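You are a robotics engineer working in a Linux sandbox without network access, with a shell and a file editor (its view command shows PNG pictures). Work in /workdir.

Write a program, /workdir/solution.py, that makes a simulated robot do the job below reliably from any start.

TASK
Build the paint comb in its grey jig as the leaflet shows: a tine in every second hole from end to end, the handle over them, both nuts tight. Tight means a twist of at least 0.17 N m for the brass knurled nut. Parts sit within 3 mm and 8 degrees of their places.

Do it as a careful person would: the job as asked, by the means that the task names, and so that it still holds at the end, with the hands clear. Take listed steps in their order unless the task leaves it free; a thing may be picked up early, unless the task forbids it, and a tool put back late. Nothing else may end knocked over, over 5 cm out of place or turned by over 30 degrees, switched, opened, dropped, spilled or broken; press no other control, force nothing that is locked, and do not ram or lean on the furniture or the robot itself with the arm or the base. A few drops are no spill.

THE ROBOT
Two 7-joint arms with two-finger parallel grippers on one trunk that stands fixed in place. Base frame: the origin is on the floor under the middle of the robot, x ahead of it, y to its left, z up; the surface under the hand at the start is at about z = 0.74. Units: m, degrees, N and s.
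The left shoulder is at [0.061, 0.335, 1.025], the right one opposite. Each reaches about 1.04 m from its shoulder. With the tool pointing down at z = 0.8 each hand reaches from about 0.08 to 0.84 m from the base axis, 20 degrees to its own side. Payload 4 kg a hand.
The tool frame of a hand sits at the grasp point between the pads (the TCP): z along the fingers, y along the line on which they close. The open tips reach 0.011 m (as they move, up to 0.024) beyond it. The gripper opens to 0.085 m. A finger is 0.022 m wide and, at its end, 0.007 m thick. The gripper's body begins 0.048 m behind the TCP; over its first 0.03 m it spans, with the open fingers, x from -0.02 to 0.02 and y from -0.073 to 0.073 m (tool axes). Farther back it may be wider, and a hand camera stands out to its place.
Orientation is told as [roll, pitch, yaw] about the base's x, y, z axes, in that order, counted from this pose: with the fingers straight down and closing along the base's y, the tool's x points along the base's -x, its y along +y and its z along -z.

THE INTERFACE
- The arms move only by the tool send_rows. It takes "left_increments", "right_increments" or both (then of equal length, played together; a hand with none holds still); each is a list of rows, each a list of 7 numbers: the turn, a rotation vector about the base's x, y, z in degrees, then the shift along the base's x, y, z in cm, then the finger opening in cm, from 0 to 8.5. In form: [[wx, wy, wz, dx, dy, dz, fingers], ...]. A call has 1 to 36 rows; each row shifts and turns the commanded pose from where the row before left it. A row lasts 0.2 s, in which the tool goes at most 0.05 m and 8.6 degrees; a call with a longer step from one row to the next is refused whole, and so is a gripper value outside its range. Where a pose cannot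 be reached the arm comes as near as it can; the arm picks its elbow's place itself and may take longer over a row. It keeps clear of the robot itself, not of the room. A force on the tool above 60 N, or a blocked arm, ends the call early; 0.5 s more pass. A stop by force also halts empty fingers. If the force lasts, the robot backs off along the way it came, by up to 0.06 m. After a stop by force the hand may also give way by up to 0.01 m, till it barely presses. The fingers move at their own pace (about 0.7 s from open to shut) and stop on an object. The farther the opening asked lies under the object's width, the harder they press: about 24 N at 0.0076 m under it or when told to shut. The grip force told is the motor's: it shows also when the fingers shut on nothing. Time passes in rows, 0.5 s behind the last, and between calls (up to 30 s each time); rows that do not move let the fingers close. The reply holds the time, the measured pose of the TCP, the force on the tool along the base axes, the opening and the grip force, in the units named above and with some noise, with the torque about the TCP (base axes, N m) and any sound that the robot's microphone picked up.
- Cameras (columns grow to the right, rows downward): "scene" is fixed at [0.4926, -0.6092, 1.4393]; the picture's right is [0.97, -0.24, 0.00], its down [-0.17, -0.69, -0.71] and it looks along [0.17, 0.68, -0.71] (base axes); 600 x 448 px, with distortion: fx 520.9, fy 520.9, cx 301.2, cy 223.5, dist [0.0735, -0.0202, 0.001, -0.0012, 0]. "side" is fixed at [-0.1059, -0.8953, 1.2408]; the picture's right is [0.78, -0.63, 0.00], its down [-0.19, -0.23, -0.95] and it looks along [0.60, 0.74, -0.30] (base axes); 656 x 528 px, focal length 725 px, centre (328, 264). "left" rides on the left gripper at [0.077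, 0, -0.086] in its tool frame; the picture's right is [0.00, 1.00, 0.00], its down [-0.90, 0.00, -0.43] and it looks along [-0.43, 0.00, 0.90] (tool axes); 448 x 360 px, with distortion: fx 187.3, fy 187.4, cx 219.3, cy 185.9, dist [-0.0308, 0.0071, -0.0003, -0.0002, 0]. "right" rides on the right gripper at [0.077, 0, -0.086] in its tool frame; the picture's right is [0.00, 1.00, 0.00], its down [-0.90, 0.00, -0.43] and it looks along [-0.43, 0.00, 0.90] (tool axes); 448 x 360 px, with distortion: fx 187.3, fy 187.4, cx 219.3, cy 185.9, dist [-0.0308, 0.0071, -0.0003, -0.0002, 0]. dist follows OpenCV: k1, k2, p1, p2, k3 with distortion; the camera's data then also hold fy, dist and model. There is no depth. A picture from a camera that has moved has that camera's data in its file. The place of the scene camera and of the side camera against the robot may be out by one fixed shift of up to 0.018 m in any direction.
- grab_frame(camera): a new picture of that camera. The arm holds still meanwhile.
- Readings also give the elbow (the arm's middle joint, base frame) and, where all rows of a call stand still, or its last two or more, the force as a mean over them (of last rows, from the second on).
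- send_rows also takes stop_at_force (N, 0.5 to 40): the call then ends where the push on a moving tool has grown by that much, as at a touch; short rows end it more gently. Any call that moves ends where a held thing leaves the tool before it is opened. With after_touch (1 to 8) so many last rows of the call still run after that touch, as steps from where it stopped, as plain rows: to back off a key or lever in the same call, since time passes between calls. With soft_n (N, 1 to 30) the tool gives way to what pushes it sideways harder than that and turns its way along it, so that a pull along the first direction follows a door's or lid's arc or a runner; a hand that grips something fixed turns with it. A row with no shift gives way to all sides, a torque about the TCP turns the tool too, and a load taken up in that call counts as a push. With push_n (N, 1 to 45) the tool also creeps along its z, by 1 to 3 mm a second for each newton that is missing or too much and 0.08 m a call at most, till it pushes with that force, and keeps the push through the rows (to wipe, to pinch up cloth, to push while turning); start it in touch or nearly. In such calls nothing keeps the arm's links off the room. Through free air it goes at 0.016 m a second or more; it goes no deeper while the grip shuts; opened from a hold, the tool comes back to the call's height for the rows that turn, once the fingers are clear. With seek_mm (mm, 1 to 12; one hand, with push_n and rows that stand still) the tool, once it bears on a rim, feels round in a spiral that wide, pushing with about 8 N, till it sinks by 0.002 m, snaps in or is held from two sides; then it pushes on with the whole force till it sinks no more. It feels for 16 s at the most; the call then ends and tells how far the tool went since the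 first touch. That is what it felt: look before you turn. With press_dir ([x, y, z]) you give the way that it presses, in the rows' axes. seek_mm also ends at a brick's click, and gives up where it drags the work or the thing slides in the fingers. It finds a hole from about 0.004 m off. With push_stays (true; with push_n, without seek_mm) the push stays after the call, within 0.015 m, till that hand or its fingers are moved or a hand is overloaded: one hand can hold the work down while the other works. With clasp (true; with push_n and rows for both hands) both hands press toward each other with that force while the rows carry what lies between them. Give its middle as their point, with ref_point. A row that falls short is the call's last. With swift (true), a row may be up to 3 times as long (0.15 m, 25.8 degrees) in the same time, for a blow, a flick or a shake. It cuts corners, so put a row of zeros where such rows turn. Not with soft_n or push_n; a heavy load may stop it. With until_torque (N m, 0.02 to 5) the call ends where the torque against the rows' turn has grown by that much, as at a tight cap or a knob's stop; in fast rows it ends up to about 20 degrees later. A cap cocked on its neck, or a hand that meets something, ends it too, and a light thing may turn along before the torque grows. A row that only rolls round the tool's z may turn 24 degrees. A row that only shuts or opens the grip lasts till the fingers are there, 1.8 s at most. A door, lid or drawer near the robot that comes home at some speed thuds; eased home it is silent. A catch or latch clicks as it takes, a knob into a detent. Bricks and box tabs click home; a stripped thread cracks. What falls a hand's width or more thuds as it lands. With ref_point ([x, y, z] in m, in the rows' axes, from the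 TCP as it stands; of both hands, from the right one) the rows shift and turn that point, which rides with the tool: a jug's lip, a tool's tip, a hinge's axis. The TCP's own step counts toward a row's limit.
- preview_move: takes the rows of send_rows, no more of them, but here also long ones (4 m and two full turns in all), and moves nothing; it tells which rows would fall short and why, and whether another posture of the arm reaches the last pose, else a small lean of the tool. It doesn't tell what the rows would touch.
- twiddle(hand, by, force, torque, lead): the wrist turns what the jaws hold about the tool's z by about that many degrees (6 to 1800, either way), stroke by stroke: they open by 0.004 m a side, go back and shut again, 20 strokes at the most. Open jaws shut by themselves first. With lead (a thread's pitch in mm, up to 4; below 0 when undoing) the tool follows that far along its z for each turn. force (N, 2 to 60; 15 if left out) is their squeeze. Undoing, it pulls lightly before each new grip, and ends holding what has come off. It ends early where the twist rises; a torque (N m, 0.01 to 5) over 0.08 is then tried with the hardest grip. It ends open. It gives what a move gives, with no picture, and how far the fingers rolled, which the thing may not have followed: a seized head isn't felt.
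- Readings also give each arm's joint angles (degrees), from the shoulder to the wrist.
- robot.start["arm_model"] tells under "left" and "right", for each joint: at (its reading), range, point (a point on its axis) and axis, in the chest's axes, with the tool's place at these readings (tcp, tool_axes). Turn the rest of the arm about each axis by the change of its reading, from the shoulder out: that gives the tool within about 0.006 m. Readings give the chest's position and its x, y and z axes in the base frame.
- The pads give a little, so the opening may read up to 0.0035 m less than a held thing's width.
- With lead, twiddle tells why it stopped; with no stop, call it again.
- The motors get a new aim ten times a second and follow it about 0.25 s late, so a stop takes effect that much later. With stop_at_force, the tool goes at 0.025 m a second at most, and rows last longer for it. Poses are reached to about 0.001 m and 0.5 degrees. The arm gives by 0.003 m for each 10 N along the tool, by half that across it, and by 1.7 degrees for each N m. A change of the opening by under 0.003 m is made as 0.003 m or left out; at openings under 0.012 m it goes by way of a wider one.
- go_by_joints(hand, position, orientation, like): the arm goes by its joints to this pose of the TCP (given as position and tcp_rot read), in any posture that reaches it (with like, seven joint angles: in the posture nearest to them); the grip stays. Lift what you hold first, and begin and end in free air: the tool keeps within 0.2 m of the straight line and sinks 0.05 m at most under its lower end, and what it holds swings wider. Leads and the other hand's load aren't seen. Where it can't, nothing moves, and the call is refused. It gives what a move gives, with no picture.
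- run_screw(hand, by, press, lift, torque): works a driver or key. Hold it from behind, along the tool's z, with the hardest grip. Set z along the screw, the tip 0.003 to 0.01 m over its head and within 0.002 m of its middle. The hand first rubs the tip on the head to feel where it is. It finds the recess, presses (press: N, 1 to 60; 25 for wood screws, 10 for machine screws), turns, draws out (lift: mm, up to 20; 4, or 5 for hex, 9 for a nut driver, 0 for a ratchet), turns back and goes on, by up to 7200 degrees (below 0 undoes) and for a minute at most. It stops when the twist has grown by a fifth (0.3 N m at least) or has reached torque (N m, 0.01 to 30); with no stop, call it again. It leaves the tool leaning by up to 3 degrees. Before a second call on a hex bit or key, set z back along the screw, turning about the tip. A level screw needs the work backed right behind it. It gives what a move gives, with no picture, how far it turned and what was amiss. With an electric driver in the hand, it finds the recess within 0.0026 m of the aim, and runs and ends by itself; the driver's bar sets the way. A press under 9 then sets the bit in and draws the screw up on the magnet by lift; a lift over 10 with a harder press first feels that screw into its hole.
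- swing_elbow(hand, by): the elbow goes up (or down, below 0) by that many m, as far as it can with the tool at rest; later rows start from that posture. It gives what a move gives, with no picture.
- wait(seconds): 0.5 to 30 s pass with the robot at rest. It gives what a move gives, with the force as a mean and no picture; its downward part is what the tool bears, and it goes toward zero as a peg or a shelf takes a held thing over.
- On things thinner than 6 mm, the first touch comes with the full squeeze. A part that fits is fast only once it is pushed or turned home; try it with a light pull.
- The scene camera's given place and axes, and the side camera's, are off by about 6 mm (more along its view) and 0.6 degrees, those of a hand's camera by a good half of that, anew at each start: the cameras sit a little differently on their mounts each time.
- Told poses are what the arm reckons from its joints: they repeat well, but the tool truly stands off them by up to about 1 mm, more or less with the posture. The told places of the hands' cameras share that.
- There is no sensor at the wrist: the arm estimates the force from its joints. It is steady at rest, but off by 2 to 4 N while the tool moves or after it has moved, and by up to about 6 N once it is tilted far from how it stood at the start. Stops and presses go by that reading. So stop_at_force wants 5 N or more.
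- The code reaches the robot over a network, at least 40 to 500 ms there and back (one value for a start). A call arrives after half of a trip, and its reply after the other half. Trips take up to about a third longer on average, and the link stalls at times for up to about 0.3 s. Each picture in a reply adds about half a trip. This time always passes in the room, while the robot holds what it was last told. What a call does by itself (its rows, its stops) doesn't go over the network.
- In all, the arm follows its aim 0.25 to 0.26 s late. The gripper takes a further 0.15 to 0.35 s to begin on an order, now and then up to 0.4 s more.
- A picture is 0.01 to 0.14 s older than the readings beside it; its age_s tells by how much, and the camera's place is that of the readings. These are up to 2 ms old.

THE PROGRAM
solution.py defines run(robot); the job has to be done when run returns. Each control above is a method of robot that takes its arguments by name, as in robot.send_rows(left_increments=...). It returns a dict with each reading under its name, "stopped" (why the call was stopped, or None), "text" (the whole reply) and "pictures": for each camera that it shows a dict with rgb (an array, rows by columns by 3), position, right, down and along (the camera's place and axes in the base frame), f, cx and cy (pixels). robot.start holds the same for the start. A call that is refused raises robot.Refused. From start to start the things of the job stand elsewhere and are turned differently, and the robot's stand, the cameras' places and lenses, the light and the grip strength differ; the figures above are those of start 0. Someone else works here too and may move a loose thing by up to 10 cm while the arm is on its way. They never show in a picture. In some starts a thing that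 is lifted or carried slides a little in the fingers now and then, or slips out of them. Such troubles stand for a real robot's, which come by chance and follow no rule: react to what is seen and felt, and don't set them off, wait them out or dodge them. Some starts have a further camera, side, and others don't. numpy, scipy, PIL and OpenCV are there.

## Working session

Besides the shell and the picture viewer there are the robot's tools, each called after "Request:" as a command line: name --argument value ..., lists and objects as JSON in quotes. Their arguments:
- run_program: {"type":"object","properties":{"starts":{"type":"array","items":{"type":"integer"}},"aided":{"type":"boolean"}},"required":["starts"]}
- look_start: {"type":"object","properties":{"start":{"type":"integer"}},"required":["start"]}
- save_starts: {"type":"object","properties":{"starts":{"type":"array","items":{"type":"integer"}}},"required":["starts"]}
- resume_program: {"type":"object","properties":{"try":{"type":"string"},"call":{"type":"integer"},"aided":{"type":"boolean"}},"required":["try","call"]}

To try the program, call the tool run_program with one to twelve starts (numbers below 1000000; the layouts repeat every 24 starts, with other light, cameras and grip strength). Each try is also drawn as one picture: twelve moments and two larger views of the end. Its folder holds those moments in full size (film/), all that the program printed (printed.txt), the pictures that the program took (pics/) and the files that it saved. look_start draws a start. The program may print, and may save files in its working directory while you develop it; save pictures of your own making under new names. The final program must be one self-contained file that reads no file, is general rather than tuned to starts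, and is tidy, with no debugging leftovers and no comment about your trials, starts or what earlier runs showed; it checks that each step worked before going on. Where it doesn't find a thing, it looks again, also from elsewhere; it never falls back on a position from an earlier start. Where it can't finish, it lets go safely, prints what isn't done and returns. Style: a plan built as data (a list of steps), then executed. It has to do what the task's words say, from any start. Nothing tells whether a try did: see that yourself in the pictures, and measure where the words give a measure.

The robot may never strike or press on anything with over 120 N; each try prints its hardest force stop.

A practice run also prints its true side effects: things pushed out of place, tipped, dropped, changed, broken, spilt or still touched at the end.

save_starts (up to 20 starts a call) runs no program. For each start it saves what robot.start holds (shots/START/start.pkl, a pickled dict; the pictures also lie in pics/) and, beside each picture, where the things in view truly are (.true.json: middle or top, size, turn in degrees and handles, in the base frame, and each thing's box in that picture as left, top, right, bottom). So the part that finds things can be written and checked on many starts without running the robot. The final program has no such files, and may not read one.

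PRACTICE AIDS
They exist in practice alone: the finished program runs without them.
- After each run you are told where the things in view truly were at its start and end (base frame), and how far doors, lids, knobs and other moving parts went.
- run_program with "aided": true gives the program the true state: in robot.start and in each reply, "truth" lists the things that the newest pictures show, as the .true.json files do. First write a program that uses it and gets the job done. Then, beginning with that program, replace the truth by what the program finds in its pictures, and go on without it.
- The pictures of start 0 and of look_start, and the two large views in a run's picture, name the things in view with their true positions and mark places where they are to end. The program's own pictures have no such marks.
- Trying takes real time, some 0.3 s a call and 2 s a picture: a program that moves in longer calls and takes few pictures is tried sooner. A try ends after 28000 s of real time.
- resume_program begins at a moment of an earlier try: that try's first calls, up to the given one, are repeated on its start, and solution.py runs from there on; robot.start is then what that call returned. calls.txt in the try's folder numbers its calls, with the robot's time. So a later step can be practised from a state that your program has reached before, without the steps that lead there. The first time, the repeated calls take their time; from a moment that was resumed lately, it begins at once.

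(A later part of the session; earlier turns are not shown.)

Request:
run_program --starts '[0,2,4,5,7,9,10,14,15,17,18,21]' --aided true

```text
start 0: the program ran to its end; ended at 789 s after 473 calls; force stops 0; side effects: none; picture: runs/049_start0/film.png
truly, at the start (base frame, m): grey comb jig middle [0.628, 0.05, 0.77], turned -90.0 degrees; drilled comb bar middle [0.578, 0.228, 0.772], turned -173.0 degrees; green-headed tine middle [0.527, -0.183, 0.78], turned -94.0 degrees; green-headed tine middle [0.577, -0.187, 0.78], turned -94.0 degrees; green-headed tine middle [0.627, -0.191, 0.78], turned -94.0 degrees; green-headed tine middle [0.676, -0.195, 0.78], turned -94.0 degrees; green-headed tine middle [0.726, -0.199, 0.78], turned -94.0 degrees; teal comb handle middle [0.678, 0.375, 0.768], turned -156.0 degrees; brass knurled nut middle [0.57, -0.277, 0.754], turned -94.0 degrees; brass knurled nut middle [0.681, -0.244, 0.754], turned 54.0 degrees; comb tine board middle [0.623, -0.236, 0.769], turned -94.0 degrees; comb bar board middle [0.594, 0.316, 0.744], turned -88.0 degrees
truly, at the end (base frame, m): grey comb jig middle [0.628, 0.05, 0.77], turned -90.0 degrees; drilled comb bar middle [0.627, 0.05, 0.815], turned 90.0 degrees; green-headed tine middle [0.627, 0.014, 0.789], turned -77.0 degrees; green-headed tine middle [0.627, 0.084, 0.789], turned -45.0 degrees; green-headed tine middle [0.627, 0.119, 0.789], turned -74.0 degrees; green-headed tine middle [0.627, 0.05, 0.789], turned -15.0 degrees; green-headed tine middle [0.627, -0.02, 0.789], turned 16.0 degrees; teal comb handle middle [0.627, 0.049, 0.83], turned 90.0 degrees; brass knurled nut middle [0.627, -0.044, 0.838], turned -75.0 degrees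; brass knurled nut middle [0.627, 0.144, 0.838], turned 30.0 degrees; comb bar board middle [0.594, 0.316, 0.744], turned -88.0 degrees; comb tine board middle [0.623, -0.236, 0.769], turned -95.0 degrees
put a tine into hole 3: the tine slipped out of the fingers
put a tine into hole 3: the tine slipped out of the fingers
put a tine into hole 5: the tine slipped out of the fingers
put a tine into hole 5: the tine had to be drawn into the open
put a tine into hole 5: the fingers did not shut on the tine
put a tine into hole 5: the fingers did not shut on the tine
put a tine into hole 5: the tine slipped out of the fingers
put a tine into hole 5: the tine had to be drawn into the open
put a tine into hole 5: the tine slipped out of the fingers
put a tine into hole 5: the tine was laid down for a better grip
put a tine into hole 5: the tine slipped out of the fingers
put a tine into hole 5: the tine was laid down for a better grip
put a tine into hole 9: the tine slipped out of the fingers
set the first nut on its stud: the nut slipped out of the fingers
The comb is built.

start 2: the program ran to its end; ended at 397 s after 240 calls; force stops 0; side effects: none; picture: runs/049_start2/film.png
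truly, at the start (base frame, m): grey comb jig middle [0.678, 0.15, 0.77], turned -90.0 degrees; drilled comb bar middle [0.68, 0.403, 0.772], turned -10.0 degrees; green-headed tine middle [0.58, -0.132, 0.78], turned -90.0 degrees; green-headed tine middle [0.63, -0.133, 0.78], turned -90.0 degrees; green-headed tine middle [0.68, -0.133, 0.78], turned -90.0 degrees; green-headed tine middle [0.73, -0.133, 0.78], turned -90.0 degrees; green-headed tine middle [0.78, -0.134, 0.78], turned -90.0 degrees; teal comb handle middle [0.69, 0.54, 0.768], turned 164.0 degrees; brass knurled nut middle [0.629, -0.223, 0.754], turned -90.0 degrees; brass knurled nut middle [0.735, -0.212, 0.754], turned -80.0 degrees; comb tine board middle [0.68, -0.178, 0.769], turned -90.0 degrees; comb bar board middle [0.652, 0.437, 0.744], turned -82.0 degrees; comb leaflet middle [0.939, 0.162, 0.873], turned -89.0 degrees
truly, at the end (base frame, m): grey comb jig middle [0.678, 0.15, 0.77], turned -90.0 degrees; drilled comb bar middle [0.678, 0.15, 0.815], turned -90.0 degrees; green-headed tine middle [0.679, 0.114, 0.789], turned -73.0 degrees; green-headed tine middle [0.678, 0.185, 0.789], turned -75.0 degrees; green-headed tine middle [0.678, 0.22, 0.789], turned -136.0 degrees; green-headed tine middle [0.678, 0.149, 0.789], turned -51.0 degrees; green-headed tine middle [0.678, 0.079, 0.789], turned -26.0 degrees; teal comb handle middle [0.679, 0.15, 0.83], turned 90.0 degrees; brass knurled nut middle [0.679, 0.056, 0.838], turned -74.0 degrees; brass knurled nut middle [0.678, 0.244, 0.838], turned -58.0 degrees; comb bar board middle [0.652, 0.437, 0.744], turned -82.0 degrees
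put a tine into hole 5: the tine slipped out of the fingers
put a tine into hole 7: the tine slipped out of the fingers
set the handle over the tines: the handle slipped out of the fingers
The comb is built.

start 4: the program ran to its end; ended at 1139 s after 596 calls; force stops 0; side effects: none; picture: runs/049_start4/film.png
truly, at the start (base frame, m): grey comb jig middle [0.728, 0.1, 0.77], turned -90.0 degrees; drilled comb bar middle [0.736, 0.282, 0.754], turned 180.0 degrees; green-headed tine middle [0.622, -0.172, 0.78], turned -94.0 degrees; green-headed tine middle [0.672, -0.176, 0.78], turned -94.0 degrees; green-headed tine middle [0.722, -0.18, 0.78], turned -94.0 degrees; green-headed tine middle [0.772, -0.183, 0.78], turned -94.0 degrees; green-headed tine middle [0.822, -0.187, 0.78], turned -94.0 degrees; teal comb handle middle [0.682, 0.517, 0.771], turned -39.0 degrees; brass knurled nut middle [0.666, -0.266, 0.754], turned -94.0 degrees; brass knurled nut middle [0.765, -0.273, 0.754], turned -94.0 degrees; comb tine board middle [0.719, -0.224, 0.769], turned -94.0 degrees
truly, at the end (base frame, m): grey comb jig middle [0.728, 0.1, 0.77], turned -90.0 degrees; drilled comb bar middle [0.728, 0.1, 0.815], turned 90.0 degrees; green-headed tine middle [0.728, 0.1, 0.789], turned -137.0 degrees; green-headed tine middle [0.728, 0.135, 0.789], turned -91.0 degrees; green-headed tine middle [0.727, 0.17, 0.789], turned -166.0 degrees; green-headed tine middle [0.728, 0.03, 0.789], turned -165.0 degrees; green-headed tine middle [0.728, 0.065, 0.789], turned -57.0 degrees; teal comb handle middle [0.727, 0.099, 0.83], turned -90.0 degrees; brass knurled nut middle [0.728, 0.194, 0.838], turned -60.0 degrees; brass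 knurled nut middle [0.728, 0.006, 0.838], turned -162.0 degrees; comb bar board middle [0.707, 0.443, 0.744], turned -95.0 degrees
lay the bar in the jig: the bar was laid down for a better grip
lay the bar in the jig: the bar slipped out of the fingers
lay the bar in the jig: the bar slipped out of the fingers
put a tine into hole 3: the tine slipped out of the fingers
put a tine into hole 5: the tine slipped out of the fingers
put a tine into hole 5: the tine slipped out of the fingers
put a tine into hole 5: the tine slipped out of the fingers
put a tine into hole 7: the tine slipped out of the fingers
put a tine into hole 9: the tine slipped out of the fingers
put a tine into hole 9: the tine slipped out of the fingers
put a tine into hole 9: the tine is not seen in its seat
put a tine into hole 9: the tine slipped out of the fingers
set the handle over the tines: the handle slipped out of the fingers
set the second nut on its stud: the nut slipped out of the fingers
set the second nut on its stud: the nut slipped out of the fingers
set the second nut on its stud: the nut slipped out of the fingers
The comb is built.

start 5: the program ran to its end; ended at 641 s after 325 calls; force stops 0; side effects: none; picture: runs/049_start5/film.png
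truly, at the start (base frame, m): grey comb jig middle [0.668, 0.065, 0.77], turned 166.0 degrees; drilled comb bar middle [0.632, 0.348, 0.772], turned 172.0 degrees; green-headed tine middle [0.578, -0.105, 0.78], turned -90.0 degrees; green-headed tine middle [0.628, -0.105, 0.78], turned -90.0 degrees; green-headed tine middle [0.678, -0.105, 0.78], turned -90.0 degrees; green-headed tine middle [0.728, -0.105, 0.78], turned -90.0 degrees; green-headed tine middle [0.778, -0.105, 0.78], turned -90.0 degrees; teal comb handle middle [0.664, 0.543, 0.771], turned 177.0 degrees; brass knurled nut middle [0.628, -0.195, 0.754], turned -90.0 degrees; brass knurled nut middle [0.742, -0.064, 0.754], turned -54.0 degrees; comb tine board middle [0.678, -0.15, 0.769], turned -90.0 degrees
truly, at the end (base frame, m): grey comb jig middle [0.668, 0.065, 0.77], turned 166.0 degrees; drilled comb bar middle [0.668, 0.066, 0.815], turned 166.0 degrees; green-headed tine middle [0.6, 0.082, 0.789], turned -89.0 degrees; green-headed tine middle [0.634, 0.074, 0.789], turned -81.0 degrees; green-headed tine middle [0.668, 0.066, 0.789], turned -16.0 degrees; green-headed tine middle [0.702, 0.058, 0.789], turned -58.0 degrees; green-headed tine middle [0.736, 0.049, 0.789], turned -92.0 degrees; teal comb handle middle [0.667, 0.066, 0.83], turned 166.0 degrees; brass knurled nut middle [0.759, 0.043, 0.838], turned -104.0 degrees; brass knurled nut middle [0.577, 0.088, 0.838], turned -11.0 degrees; comb bar board middle [0.662, 0.449, 0.744], turned -100.0 degrees
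lay the bar in the jig: the bar slipped out of the fingers
put a tine into hole 5: the tine slipped out of the fingers
put a tine into hole 5: the tine slipped out of the fingers
put a tine into hole 7: the tine slipped out of the fingers
put a tine into hole 7: the tine slipped out of the fingers
put a tine into hole 9: the tine slipped out of the fingers
set the handle over the tines: the handle slipped out of the fingers
set the handle over the tines: the handle slipped out of the fingers
set the handle over the tines: the handle was laid down for a better grip
The comb is built.

start 7: the program ran to its end; ended at 703 s after 363 calls; force stops 0; side effects: pressed on the robot itself with the arm or base; picture: runs/049_start7/film.png
truly, at the start (base frame, m): grey comb jig middle [0.728, 0.1, 0.77], turned -90.0 degrees; drilled comb bar middle [0.73, 0.299, 0.772], turned -6.0 degrees; green-headed tine middle [0.622, -0.146, 0.78], turned -100.0 degrees; green-headed tine middle [0.671, -0.155, 0.78], turned -100.0 degrees; green-headed tine middle [0.72, -0.163, 0.78], turned -100.0 degrees; green-headed tine middle [0.769, -0.172, 0.78], turned -100.0 degrees; green-headed tine middle [0.819, -0.18, 0.78], turned -100.0 degrees; teal comb handle middle [0.677, 0.495, 0.768], turned -29.0 degrees; brass knurled nut middle [0.673, -0.209, 0.754], turned 128.0 degrees; brass knurled nut middle [0.768, -0.231, 0.754], turned -94.0 degrees; comb tine board middle [0.712, -0.208, 0.769], turned -100.0 degrees
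truly, at the end (base frame, m): grey comb jig middle [0.728, 0.1, 0.77], turned -90.0 degrees; drilled comb bar middle [0.727, 0.1, 0.815], turned -90.0 degrees; green-headed tine middle [0.728, 0.03, 0.789], turned -96.0 degrees; green-headed tine middle [0.727, 0.17, 0.789], turned 177.0 degrees; green-headed tine middle [0.728, 0.134, 0.789], turned -105.0 degrees; green-headed tine middle [0.727, 0.1, 0.789], turned -78.0 degrees; green-headed tine middle [0.728, 0.065, 0.789], turned -73.0 degrees; teal comb handle middle [0.763, 0.592, 0.757], turned -55.0 degrees; brass knurled nut middle [0.673, -0.209, 0.754], turned 128.0 degrees; brass knurled nut middle [0.768, -0.231, 0.754], turned -94.0 degrees; comb bar board middle [0.727, 0.394, 0.744], turned -89.0 degrees
lay the bar in the jig: the bar slipped out of the fingers
put a tine into hole 3: the tine slipped out of the fingers
put a tine into hole 5: the tine slipped out of the fingers
put a tine into hole 5: the tine slipped out of the fingers
put a tine into hole 9: the tine slipped out of the fingers
put a tine into hole 9: the tine slipped out of the fingers
put a tine into hole 9: the left arm was stopped: stopped in row 9 (left hand): the arm was blocked (hand on the other arm); the commanded pose is now the measured one
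put a tine into hole 9: the left arm was stopped: stopped in row 11 (left hand): the arm was blocked (arm near the other arm); the commanded pose is now the measured one
put a tine into hole 9: the left arm was stopped: stopped in row 10 (left hand): the arm was blocked (hand on the other arm); the commanded pose is now the measured one
put a tine into hole 9: the left arm was stopped: stopped in row 13 (left hand): the arm was blocked (hand on the other arm); the commanded pose is now the measured one
put a tine into hole 9: the left arm was stopped: stopped in row 18 (right hand): the arm was blocked (forearm on the other arm); the commanded pose is now the measured one
put a tine into hole 9: the left arm was stopped: stopped in row 3 (left hand): the arm was blocked (arm near the other arm); the commanded pose is now the measured one
put a tine into hole 9: the tine is not seen in its seat
set the handle over the tines: the fingers did not shut on the handle
set the handle over the tines: the handle slipped out of the fingers
set the handle over the tines: no hand can get at the handle
set the handle over the tines: no hand can get at the handle
Not done: set the handle over the tines; set the first nut on its stud; set the second nut on its stud

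start 9: the program ran to its end; ended at 1375 s after 834 calls; force stops 0; side effects: none; picture: runs/049_start9/film.png
truly, at the start (base frame, m): grey comb jig middle [0.678, 0.25, 0.77], turned -90.0 degrees; drilled comb bar middle [0.65, 0.486, 0.772], turned 0.0 degrees; green-headed tine middle [0.578, -0.005, 0.78], turned -90.0 degrees; green-headed tine middle [0.628, -0.005, 0.78], turned -90.0 degrees; green-headed tine middle [0.678, -0.005, 0.78], turned -90.0 degrees; green-headed tine middle [0.728, -0.005, 0.78], turned -90.0 degrees; green-headed tine middle [0.778, -0.005, 0.78], turned -90.0 degrees; teal comb handle middle [0.681, 0.616, 0.771], turned -169.0 degrees; brass knurled nut middle [0.631, -0.077, 0.754], turned -107.0 degrees; brass knurled nut middle [0.728, -0.095, 0.754], turned -90.0 degrees; comb tine board middle [0.678, -0.05, 0.769], turned -90.0 degrees; comb bar board middle [0.65, 0.536, 0.744], turned -90.0 degrees; comb leaflet middle [0.943, 0.25, 0.873], turned -90.0 degrees
truly, at the end (base frame, m): grey comb jig middle [0.678, 0.25, 0.77], turned -90.0 degrees; drilled comb bar middle [0.678, 0.25, 0.815], turned -90.0 degrees; green-headed tine middle [0.679, 0.25, 0.789], turned -74.0 degrees; green-headed tine middle [0.679, 0.18, 0.789], turned 3.0 degrees; green-headed tine middle [0.678, 0.32, 0.789], turned 15.0 degrees; green-headed tine middle [0.678, 0.285, 0.789], turned -5.0 degrees; green-headed tine middle [0.678, 0.216, 0.789], turned -98.0 degrees; teal comb handle middle [0.679, 0.25, 0.83], turned 90.0 degrees; brass knurled nut middle [0.678, 0.344, 0.838], turned 4.0 degrees; brass knurled nut middle [0.679, 0.156, 0.838], turned -90.0 degrees; comb bar board middle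 [0.65, 0.536, 0.744], turned -90.0 degrees
lay the bar in the jig: the bar slipped out of the fingers
lay the bar in the jig: the bar was laid down for a better grip
lay the bar in the jig: the bar was laid down for a better grip
lay the bar in the jig: the bar slipped out of the fingers
put a tine into hole 1: the tine slipped out of the fingers
put a tine into hole 1: the tine slipped out of the fingers
put a tine into hole 3: the tine slipped out of the fingers
put a tine into hole 3: the tine was laid down for a better grip
put a tine into hole 7: the tine slipped out of the fingers
put a tine into hole 9: the tine slipped out of the fingers
put a tine into hole 9: the tine was laid down for a better grip
put a tine into hole 9: the tine slipped out of the fingers
put a tine into hole 9: the tine was laid down for a better grip
put a tine into hole 9: the tine is not seen in its seat
set the handle over the tines: the handle slipped out of the fingers
set the handle over the tines: the handle slipped out of the fingers
set the handle over the tines: the handle was laid down for a better grip
set the handle over the tines: the handle was laid down for a better grip
set the first nut on its stud: the nut slipped out of the fingers
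The comb is built.

start 10: the program ran to its end; ended at 560 s after 284 calls; force stops 0; side effects: none; picture: runs/049_start10/film.png
truly, at the start (base frame, m): grey comb jig middle [0.677, 0.07, 0.77], turned -177.0 degrees; drilled comb bar middle [0.615, 0.375, 0.772], turned 108.0 degrees; green-headed tine middle [0.565, -0.075, 0.78], turned -90.0 degrees; green-headed tine middle [0.615, -0.075, 0.78], turned -90.0 degrees; green-headed tine middle [0.665, -0.075, 0.78], turned -90.0 degrees; green-headed tine middle [0.715, -0.075, 0.78], turned -90.0 degrees; green-headed tine middle [0.765, -0.075, 0.78], turned -90.0 degrees; teal comb handle middle [0.756, 0.466, 0.768], turned 89.0 degrees; brass knurled nut middle [0.615, -0.165, 0.754], turned -90.0 degrees; brass knurled nut middle [0.715, -0.125, 0.754], turned -70.0 degrees; comb tine board middle [0.665, -0.12, 0.769], turned -90.0 degrees; comb bar board middle [0.647, 0.484, 0.744], turned -79.0 degrees
truly, at the end (base frame, m): grey comb jig middle [0.677, 0.07, 0.77], turned -177.0 degrees; drilled comb bar middle [0.677, 0.07, 0.815], turned -177.0 degrees; green-headed tine middle [0.747, 0.073, 0.789], turned -62.0 degrees; green-headed tine middle [0.608, 0.066, 0.789], turned -73.0 degrees; green-headed tine middle [0.642, 0.068, 0.789], turned -86.0 degrees; green-headed tine middle [0.677, 0.07, 0.789], turned -71.0 degrees; green-headed tine middle [0.712, 0.072, 0.789], turned -72.0 degrees; teal comb handle middle [0.678, 0.07, 0.83], turned 3.0 degrees; brass knurled nut middle [0.771, 0.075, 0.838], turned -102.0 degrees; brass knurled nut middle [0.583, 0.065, 0.838], turned -109.0 degrees; comb bar board middle [0.647, 0.484, 0.744], turned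 -79.0 degrees
lay the bar in the jig: the bar slipped out of the fingers
put a tine into hole 1: the tine slipped out of the fingers
put a tine into hole 5: the tine slipped out of the fingers
put a tine into hole 7: the tine slipped out of the fingers
put a tine into hole 9: the tine slipped out of the fingers
set the handle over the tines: the handle slipped out of the fingers
set the handle over the tines: the handle slipped out of the fingers
set the handle over the tines: the handle was laid down for a better grip
The comb is built.

start 14: the program ran to its end; ended at 705 s after 400 calls; force stops 0; side effects: none; picture: runs/049_start14/film.png
truly, at the start (base frame, m): grey comb jig middle [0.678, 0.15, 0.77], turned -90.0 degrees; drilled comb bar middle [0.679, 0.423, 0.772], turned 2.0 degrees; green-headed tine middle [0.572, -0.117, 0.78], turned -95.0 degrees; green-headed tine middle [0.622, -0.121, 0.78], turned -95.0 degrees; green-headed tine middle [0.672, -0.125, 0.78], turned -95.0 degrees; green-headed tine middle [0.721, -0.129, 0.78], turned -95.0 degrees; green-headed tine middle [0.771, -0.133, 0.78], turned -95.0 degrees; teal comb handle middle [0.617, 0.575, 0.768], turned -143.0 degrees; brass knurled nut middle [0.616, -0.025, 0.745], turned -24.0 degrees; brass knurled nut middle [0.714, -0.219, 0.754], turned -95.0 degrees; comb tine board middle [0.668, -0.17, 0.769], turned -95.0 degrees; comb bar board middle [0.639, 0.456, 0.744], turned -94.0 degrees
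truly, at the end (base frame, m): grey comb jig middle [0.678, 0.15, 0.77], turned -90.0 degrees; drilled comb bar middle [0.678, 0.15, 0.815], turned -90.0 degrees; green-headed tine middle [0.677, 0.115, 0.789], turned -166.0 degrees; green-headed tine middle [0.678, 0.185, 0.789], turned -43.0 degrees; green-headed tine middle [0.678, 0.221, 0.789], turned -156.0 degrees; green-headed tine middle [0.678, 0.15, 0.789], turned -60.0 degrees; green-headed tine middle [0.383, 0.095, 0.769], turned 174.0 degrees; teal comb handle middle [0.678, 0.151, 0.83], turned 90.0 degrees; brass knurled nut middle [0.678, 0.244, 0.838], turned 35.0 degrees; brass knurled nut middle [0.677, 0.056, 0.838], turned -59.0 degrees; comb bar board middle [0.639, 0.456, 0.744], turned -94.0 degrees
lay the bar in the jig: the bar slipped out of the fingers
lay the bar in the jig: the bar was laid down for a better grip
lay the bar in the jig: the bar was laid down for a better grip
put a tine into hole 5: the tine slipped out of the fingers
put a tine into hole 9: the tine slipped out of the fingers
put a tine into hole 9: the tine slipped out of the fingers
set the handle over the tines: the handle slipped out of the fingers
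set the handle over the tines: the handle slipped out of the fingers
set the second nut on its stud: the nut slipped out of the fingers
The comb is built.

start 15: the program ran to its end; ended at 782 s after 398 calls; force stops 0; side effects: none; picture: runs/049_start15/film.png
truly, at the start (base frame, m): grey comb jig middle [0.678, 0.15, 0.77], turned -90.0 degrees; drilled comb bar middle [0.675, 0.554, 0.772], turned -25.0 degrees; green-headed tine middle [0.569, -0.092, 0.78], turned -87.0 degrees; green-headed tine middle [0.619, -0.089, 0.78], turned -87.0 degrees; green-headed tine middle [0.669, -0.087, 0.78], turned -87.0 degrees; green-headed tine middle [0.718, -0.085, 0.78], turned -87.0 degrees; green-headed tine middle [0.768, -0.082, 0.78], turned -87.0 degrees; teal comb handle middle [0.63, 0.394, 0.771], turned 9.0 degrees; brass knurled nut middle [0.623, -0.179, 0.754], turned -87.0 degrees; brass knurled nut middle [0.723, -0.175, 0.754], turned -87.0 degrees; comb tine board middle [0.671, -0.132, 0.769], turned -87.0 degrees; comb bar board middle [0.63, 0.457, 0.744], turned -104.0 degrees
truly, at the end (base frame, m): grey comb jig middle [0.678, 0.15, 0.77], turned -90.0 degrees; drilled comb bar middle [0.678, 0.15, 0.815], turned -90.0 degrees; green-headed tine middle [0.677, 0.08, 0.789], turned 77.0 degrees; green-headed tine middle [0.678, 0.15, 0.789], turned -73.0 degrees; green-headed tine middle [0.678, 0.22, 0.789], turned -106.0 degrees; green-headed tine middle [0.678, 0.185, 0.789], turned -21.0 degrees; green-headed tine middle [0.678, 0.115, 0.789], turned -130.0 degrees; teal comb handle middle [0.678, 0.149, 0.83], turned -90.0 degrees; brass knurled nut middle [0.68, 0.052, 0.84], turned 23.0 degrees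; brass knurled nut middle [0.678, 0.244, 0.838], turned 68.0 degrees; comb bar board middle [0.63, 0.457, 0.744], turned -104.0 degrees
put a tine into hole 3: the tine slipped out of the fingers
put a tine into hole 3: the tine slipped out of the fingers
put a tine into hole 7: the tine slipped out of the fingers
put a tine into hole 7: the tine slipped out of the fingers
put a tine into hole 9: the tine slipped out of the fingers
set the handle over the tines: the handle slipped out of the fingers
set the handle over the tines: the handle slipped out of the fingers
set the first nut on its stud: the nut slipped out of the fingers
set the first nut on its stud: the fingers did not shut on the nut
set the first nut on its stud: the nut was laid down for a better grip
set the second nut on its stud: the nut is not where it was seen
set the second nut on its stud: the nut slipped out of the fingers
The comb is built.

start 17: the program ran to its end; ended at 954 s after 473 calls; force stops 0; side effects: none; picture: runs/049_start17/film.png
truly, at the start (base frame, m): grey comb jig middle [0.628, 0.25, 0.77], turned -90.0 degrees; drilled comb bar middle [0.563, 0.54, 0.772], turned 179.0 degrees; green-headed tine middle [0.552, -0.054, 0.78], turned -88.0 degrees; green-headed tine middle [0.602, -0.052, 0.78], turned -88.0 degrees; green-headed tine middle [0.652, -0.05, 0.78], turned -88.0 degrees; green-headed tine middle [0.702, -0.049, 0.78], turned -88.0 degrees; green-headed tine middle [0.752, -0.047, 0.78], turned -88.0 degrees; teal comb handle middle [0.593, 0.598, 0.771], turned 177.0 degrees; brass knurled nut middle [0.605, -0.142, 0.754], turned -88.0 degrees; brass knurled nut middle [0.705, -0.139, 0.754], turned -88.0 degrees; comb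 tine board middle [0.653, -0.095, 0.769], turned -88.0 degrees; comb leaflet middle [0.893, 0.26, 0.873], turned -92.0 degrees
truly, at the end (base frame, m): grey comb jig middle [0.628, 0.25, 0.77], turned -90.0 degrees; drilled comb bar middle [0.628, 0.25, 0.815], turned 90.0 degrees; green-headed tine middle [0.629, 0.214, 0.789], turned -45.0 degrees; green-headed tine middle [0.628, 0.285, 0.789], turned -44.0 degrees; green-headed tine middle [0.628, 0.32, 0.789], turned -14.0 degrees; green-headed tine middle [0.629, 0.249, 0.789], turned 127.0 degrees; green-headed tine middle [0.629, 0.18, 0.789], turned -15.0 degrees; teal comb handle middle [0.629, 0.249, 0.83], turned -90.0 degrees; brass knurled nut middle [0.628, 0.344, 0.838], turned -75.0 degrees; brass knurled nut middle [0.628, 0.156, 0.838], turned -60.0 degrees; comb bar board middle [0.616, 0.567, 0.744], turned -88.0 degrees
put a tine into hole 7: the tine slipped out of the fingers
put a tine into hole 9: the tine slipped out of the fingers
set the handle over the tines: the handle slipped out of the fingers
set the handle over the tines: the handle slipped out of the fingers
set the handle over the tines: the fingers did not shut on the handle
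set the handle over the tines: the handle had to be drawn into the open
set the handle over the tines: the handle was laid down for a better grip
set the handle over the tines: the handle slipped out of the fingers
set the handle over the tines: the handle was laid down for a better grip
set the handle over the tines: the handle was laid down for a better grip
set the handle over the tines: the handle was laid down for a better grip
set the first nut on its stud: the nut slipped out of the fingers
The comb is built.

start 18: the program ran to its end; ended at 122 s after 62 calls; force stops 0; side effects: none; picture: runs/049_start18/film.png
truly, at the start (base frame, m): grey comb jig middle [0.678, 0.05, 0.77], turned -90.0 degrees; drilled comb bar middle [0.625, 0.311, 0.772], turned -11.0 degrees; green-headed tine middle [0.572, -0.182, 0.78], turned -91.0 degrees; green-headed tine middle [0.622, -0.183, 0.78], turned -91.0 degrees; green-headed tine middle [0.672, -0.183, 0.78], turned -91.0 degrees; green-headed tine middle [0.722, -0.184, 0.78], turned -91.0 degrees; green-headed tine middle [0.772, -0.184, 0.78], turned -91.0 degrees; teal comb handle middle [0.653, 0.436, 0.771], turned -148.0 degrees; brass knurled nut middle [0.621, -0.273, 0.754], turned -91.0 degrees; brass knurled nut middle [0.716, -0.218, 0.754], turned -91.0 degrees; comb tine board middle [0.671, -0.228, 0.769], turned -91.0 degrees; comb bar board middle [0.661, 0.375, 0.744], turned -96.0 degrees
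truly, at the end (base frame, m): grey comb jig middle [0.678, 0.05, 0.77], turned -90.0 degrees; drilled comb bar middle [0.679, 0.05, 0.819], turned -90.0 degrees; green-headed tine middle [0.572, -0.182, 0.78], turned -91.0 degrees; green-headed tine middle [0.622, -0.183, 0.78], turned -91.0 degrees; green-headed tine middle [0.672, -0.183, 0.78], turned -91.0 degrees; green-headed tine middle [0.722, -0.184, 0.78], turned -91.0 degrees; green-headed tine middle [0.772, -0.184, 0.78], turned -91.0 degrees; teal comb handle middle [0.653, 0.436, 0.771], turned -148.0 degrees; brass knurled nut middle [0.621, -0.273, 0.754], turned -91.0 degrees; brass knurled nut middle [0.716, -0.218, 0.754], turned -91.0 degrees; comb bar board middle [0.661, 0.375, 0.744], turned -96.0 degrees
lay the bar in the jig: the bar slipped out of the fingers
lay the bar in the jig: no hand can get at the bar
lay the bar in the jig: no hand can get at the bar
Not done: lay the bar in the jig; put a tine into hole 1; put a tine into hole 3; put a tine into hole 5; put a tine into hole 7; put a tine into hole 9; set the handle over the tines; set the first nut on its stud; set the second nut on its stud

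start 21: the program ran to its end; ended at 782 s after 411 calls; force stops 1, the hardest at 66 N; side effects: none; picture: runs/049_start21/film.png
truly, at the start (base frame, m): grey comb jig middle [0.628, 0.15, 0.77], turned -90.0 degrees; drilled comb bar middle [0.647, 0.327, 0.77], turned -7.0 degrees; green-headed tine middle [0.529, -0.087, 0.78], turned -91.0 degrees; green-headed tine middle [0.579, -0.088, 0.78], turned -91.0 degrees; green-headed tine middle [0.629, -0.089, 0.78], turned -91.0 degrees; green-headed tine middle [0.679, -0.09, 0.78], turned -91.0 degrees; green-headed tine middle [0.729, -0.092, 0.78], turned -91.0 degrees; teal comb handle middle [0.643, 0.574, 0.768], turned -112.0 degrees; brass knurled nut middle [0.582, -0.051, 0.754], turned -94.0 degrees; brass knurled nut middle [0.687, -0.151, 0.754], turned 126.0 degrees; comb bar board middle [0.614, 0.45, 0.744], turned -87.0 degrees; comb tine board middle [0.628, -0.134, 0.769], turned -91.0 degrees
truly, at the end (base frame, m): grey comb jig middle [0.628, 0.15, 0.77], turned -90.0 degrees; drilled comb bar middle [0.628, 0.151, 0.815], turned -90.0 degrees; green-headed tine middle [0.529, -0.087, 0.78], turned -91.0 degrees; green-headed tine middle [0.438, 0.232, 0.745], turned -99.0 degrees; green-headed tine middle [0.628, 0.221, 0.789], turned -135.0 degrees; green-headed tine middle [0.679, -0.09, 0.78], turned -91.0 degrees; green-headed tine middle [0.729, -0.092, 0.78], turned -91.0 degrees; teal comb handle middle [0.643, 0.574, 0.768], turned -112.0 degrees; brass knurled nut middle [0.582, -0.051, 0.754], turned -94.0 degrees; brass knurled nut middle [0.687, -0.151, 0.754], turned 126.0 degrees; comb bar board middle [0.614, 0.45, 0.744], turned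 -87.0 degrees
lay the bar in the jig: the bar slipped out of the fingers
lay the bar in the jig: the bar was laid down for a better grip
lay the bar in the jig: the bar slipped out of the fingers
put a tine into hole 1: the tine slipped out of the fingers
put a tine into hole 3: the tine slipped out of the fingers
put a tine into hole 3: the right arm fell short
put a tine into hole 3: the right arm fell short
put a tine into hole 3: the left arm was stopped: stopped in row 5 (left hand): the arm was blocked (hand on the other arm); the commanded pose is now the measured one
put a tine into hole 3: the left arm was stopped: stopped in row 3 (right hand): the force on the tool passed its limit at 66 N (the readings are from after the stop) (hand on the other arm); the commanded pose is now the measured one
put a tine into hole 3: the right arm fell short
put a tine into hole 3: the right arm fell short
put a tine into hole 3: the right arm fell short
put a tine into hole 3: the right arm fell short
put a tine into hole 3: the right arm fell short
put a tine into hole 3: the right arm fell short
put a tine into hole 3: the right arm fell short
put a tine into hole 3: the right arm fell short
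put a tine into hole 3: the right arm fell short
put a tine into hole 3: the right arm fell short
put a tine into hole 3: the right arm fell short
put a tine into hole 3: the right arm fell short
put a tine into hole 3: the right arm fell short
put a tine into hole 3: the right arm fell short
put a tine into hole 3: the right arm fell short
Not done: put a tine into hole 3; put a tine into hole 5; put a tine into hole 7; put a tine into hole 9; set the handle over the tines; set the first nut on its stud; set the second nut on its stud
```

```bash
cd /workdir; ls; wc -l src/*; cat build.py; ls runs | tail -30
```

```text
build.py
dev
pics
runs
shots
solution.py
src
start0
tmp
  279 src/a_geo.py
  484 src/b_vis.py
  261 src/c_hand.py
  148 src/d_plan.py
  633 src/e_job.py
 1805 total
"""build.py final | dev [stop=N] [resume=RUN:STEP]"""
import sys,pickle,glob
src=''.join(open(f).read() for f in sorted(glob.glob('/workdir/src/[a-z]_*.py')))
opt=dict(a.split('=') for a in sys.argv[2:])
if sys.argv[1]=='final':
    out=''.join(l for l in src.splitlines(True) if '#DBG' not in l)
else:
    res=None
    if 'resume' in opt:
        r,k=opt['resume'].split(':'); res=pickle.load(open(f'/workdir/runs/{r}/ckpt.pkl','rb'))[int(k)]; print('resume at call',res[1])
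    out=src+open('/workdir/dev/dbg.py').read()+f"RESUME={res!r}\nSTOP_AT={opt.get('stop',99)}\n"+(open(opt['extra']).read() if 'extra' in opt else '')
open('/workdir/solution.py','w').write(out); compile(out,'solution.py','exec'); print(len(out.splitlines()),'lines')
045_start732
045_start733
045_start735
045_start742
046_start720
047_start720
048_start965
048_start967
048_start968
048_start970
048_start974
048_start976
048_start977
048_start978
048_start979
048_start980
048_start981
048_start983
049_start0
049_start10
049_start14
049_start15
049_start17
049_start18
049_start2
049_start21
049_start4
049_start5
049_start7
049_start9
```

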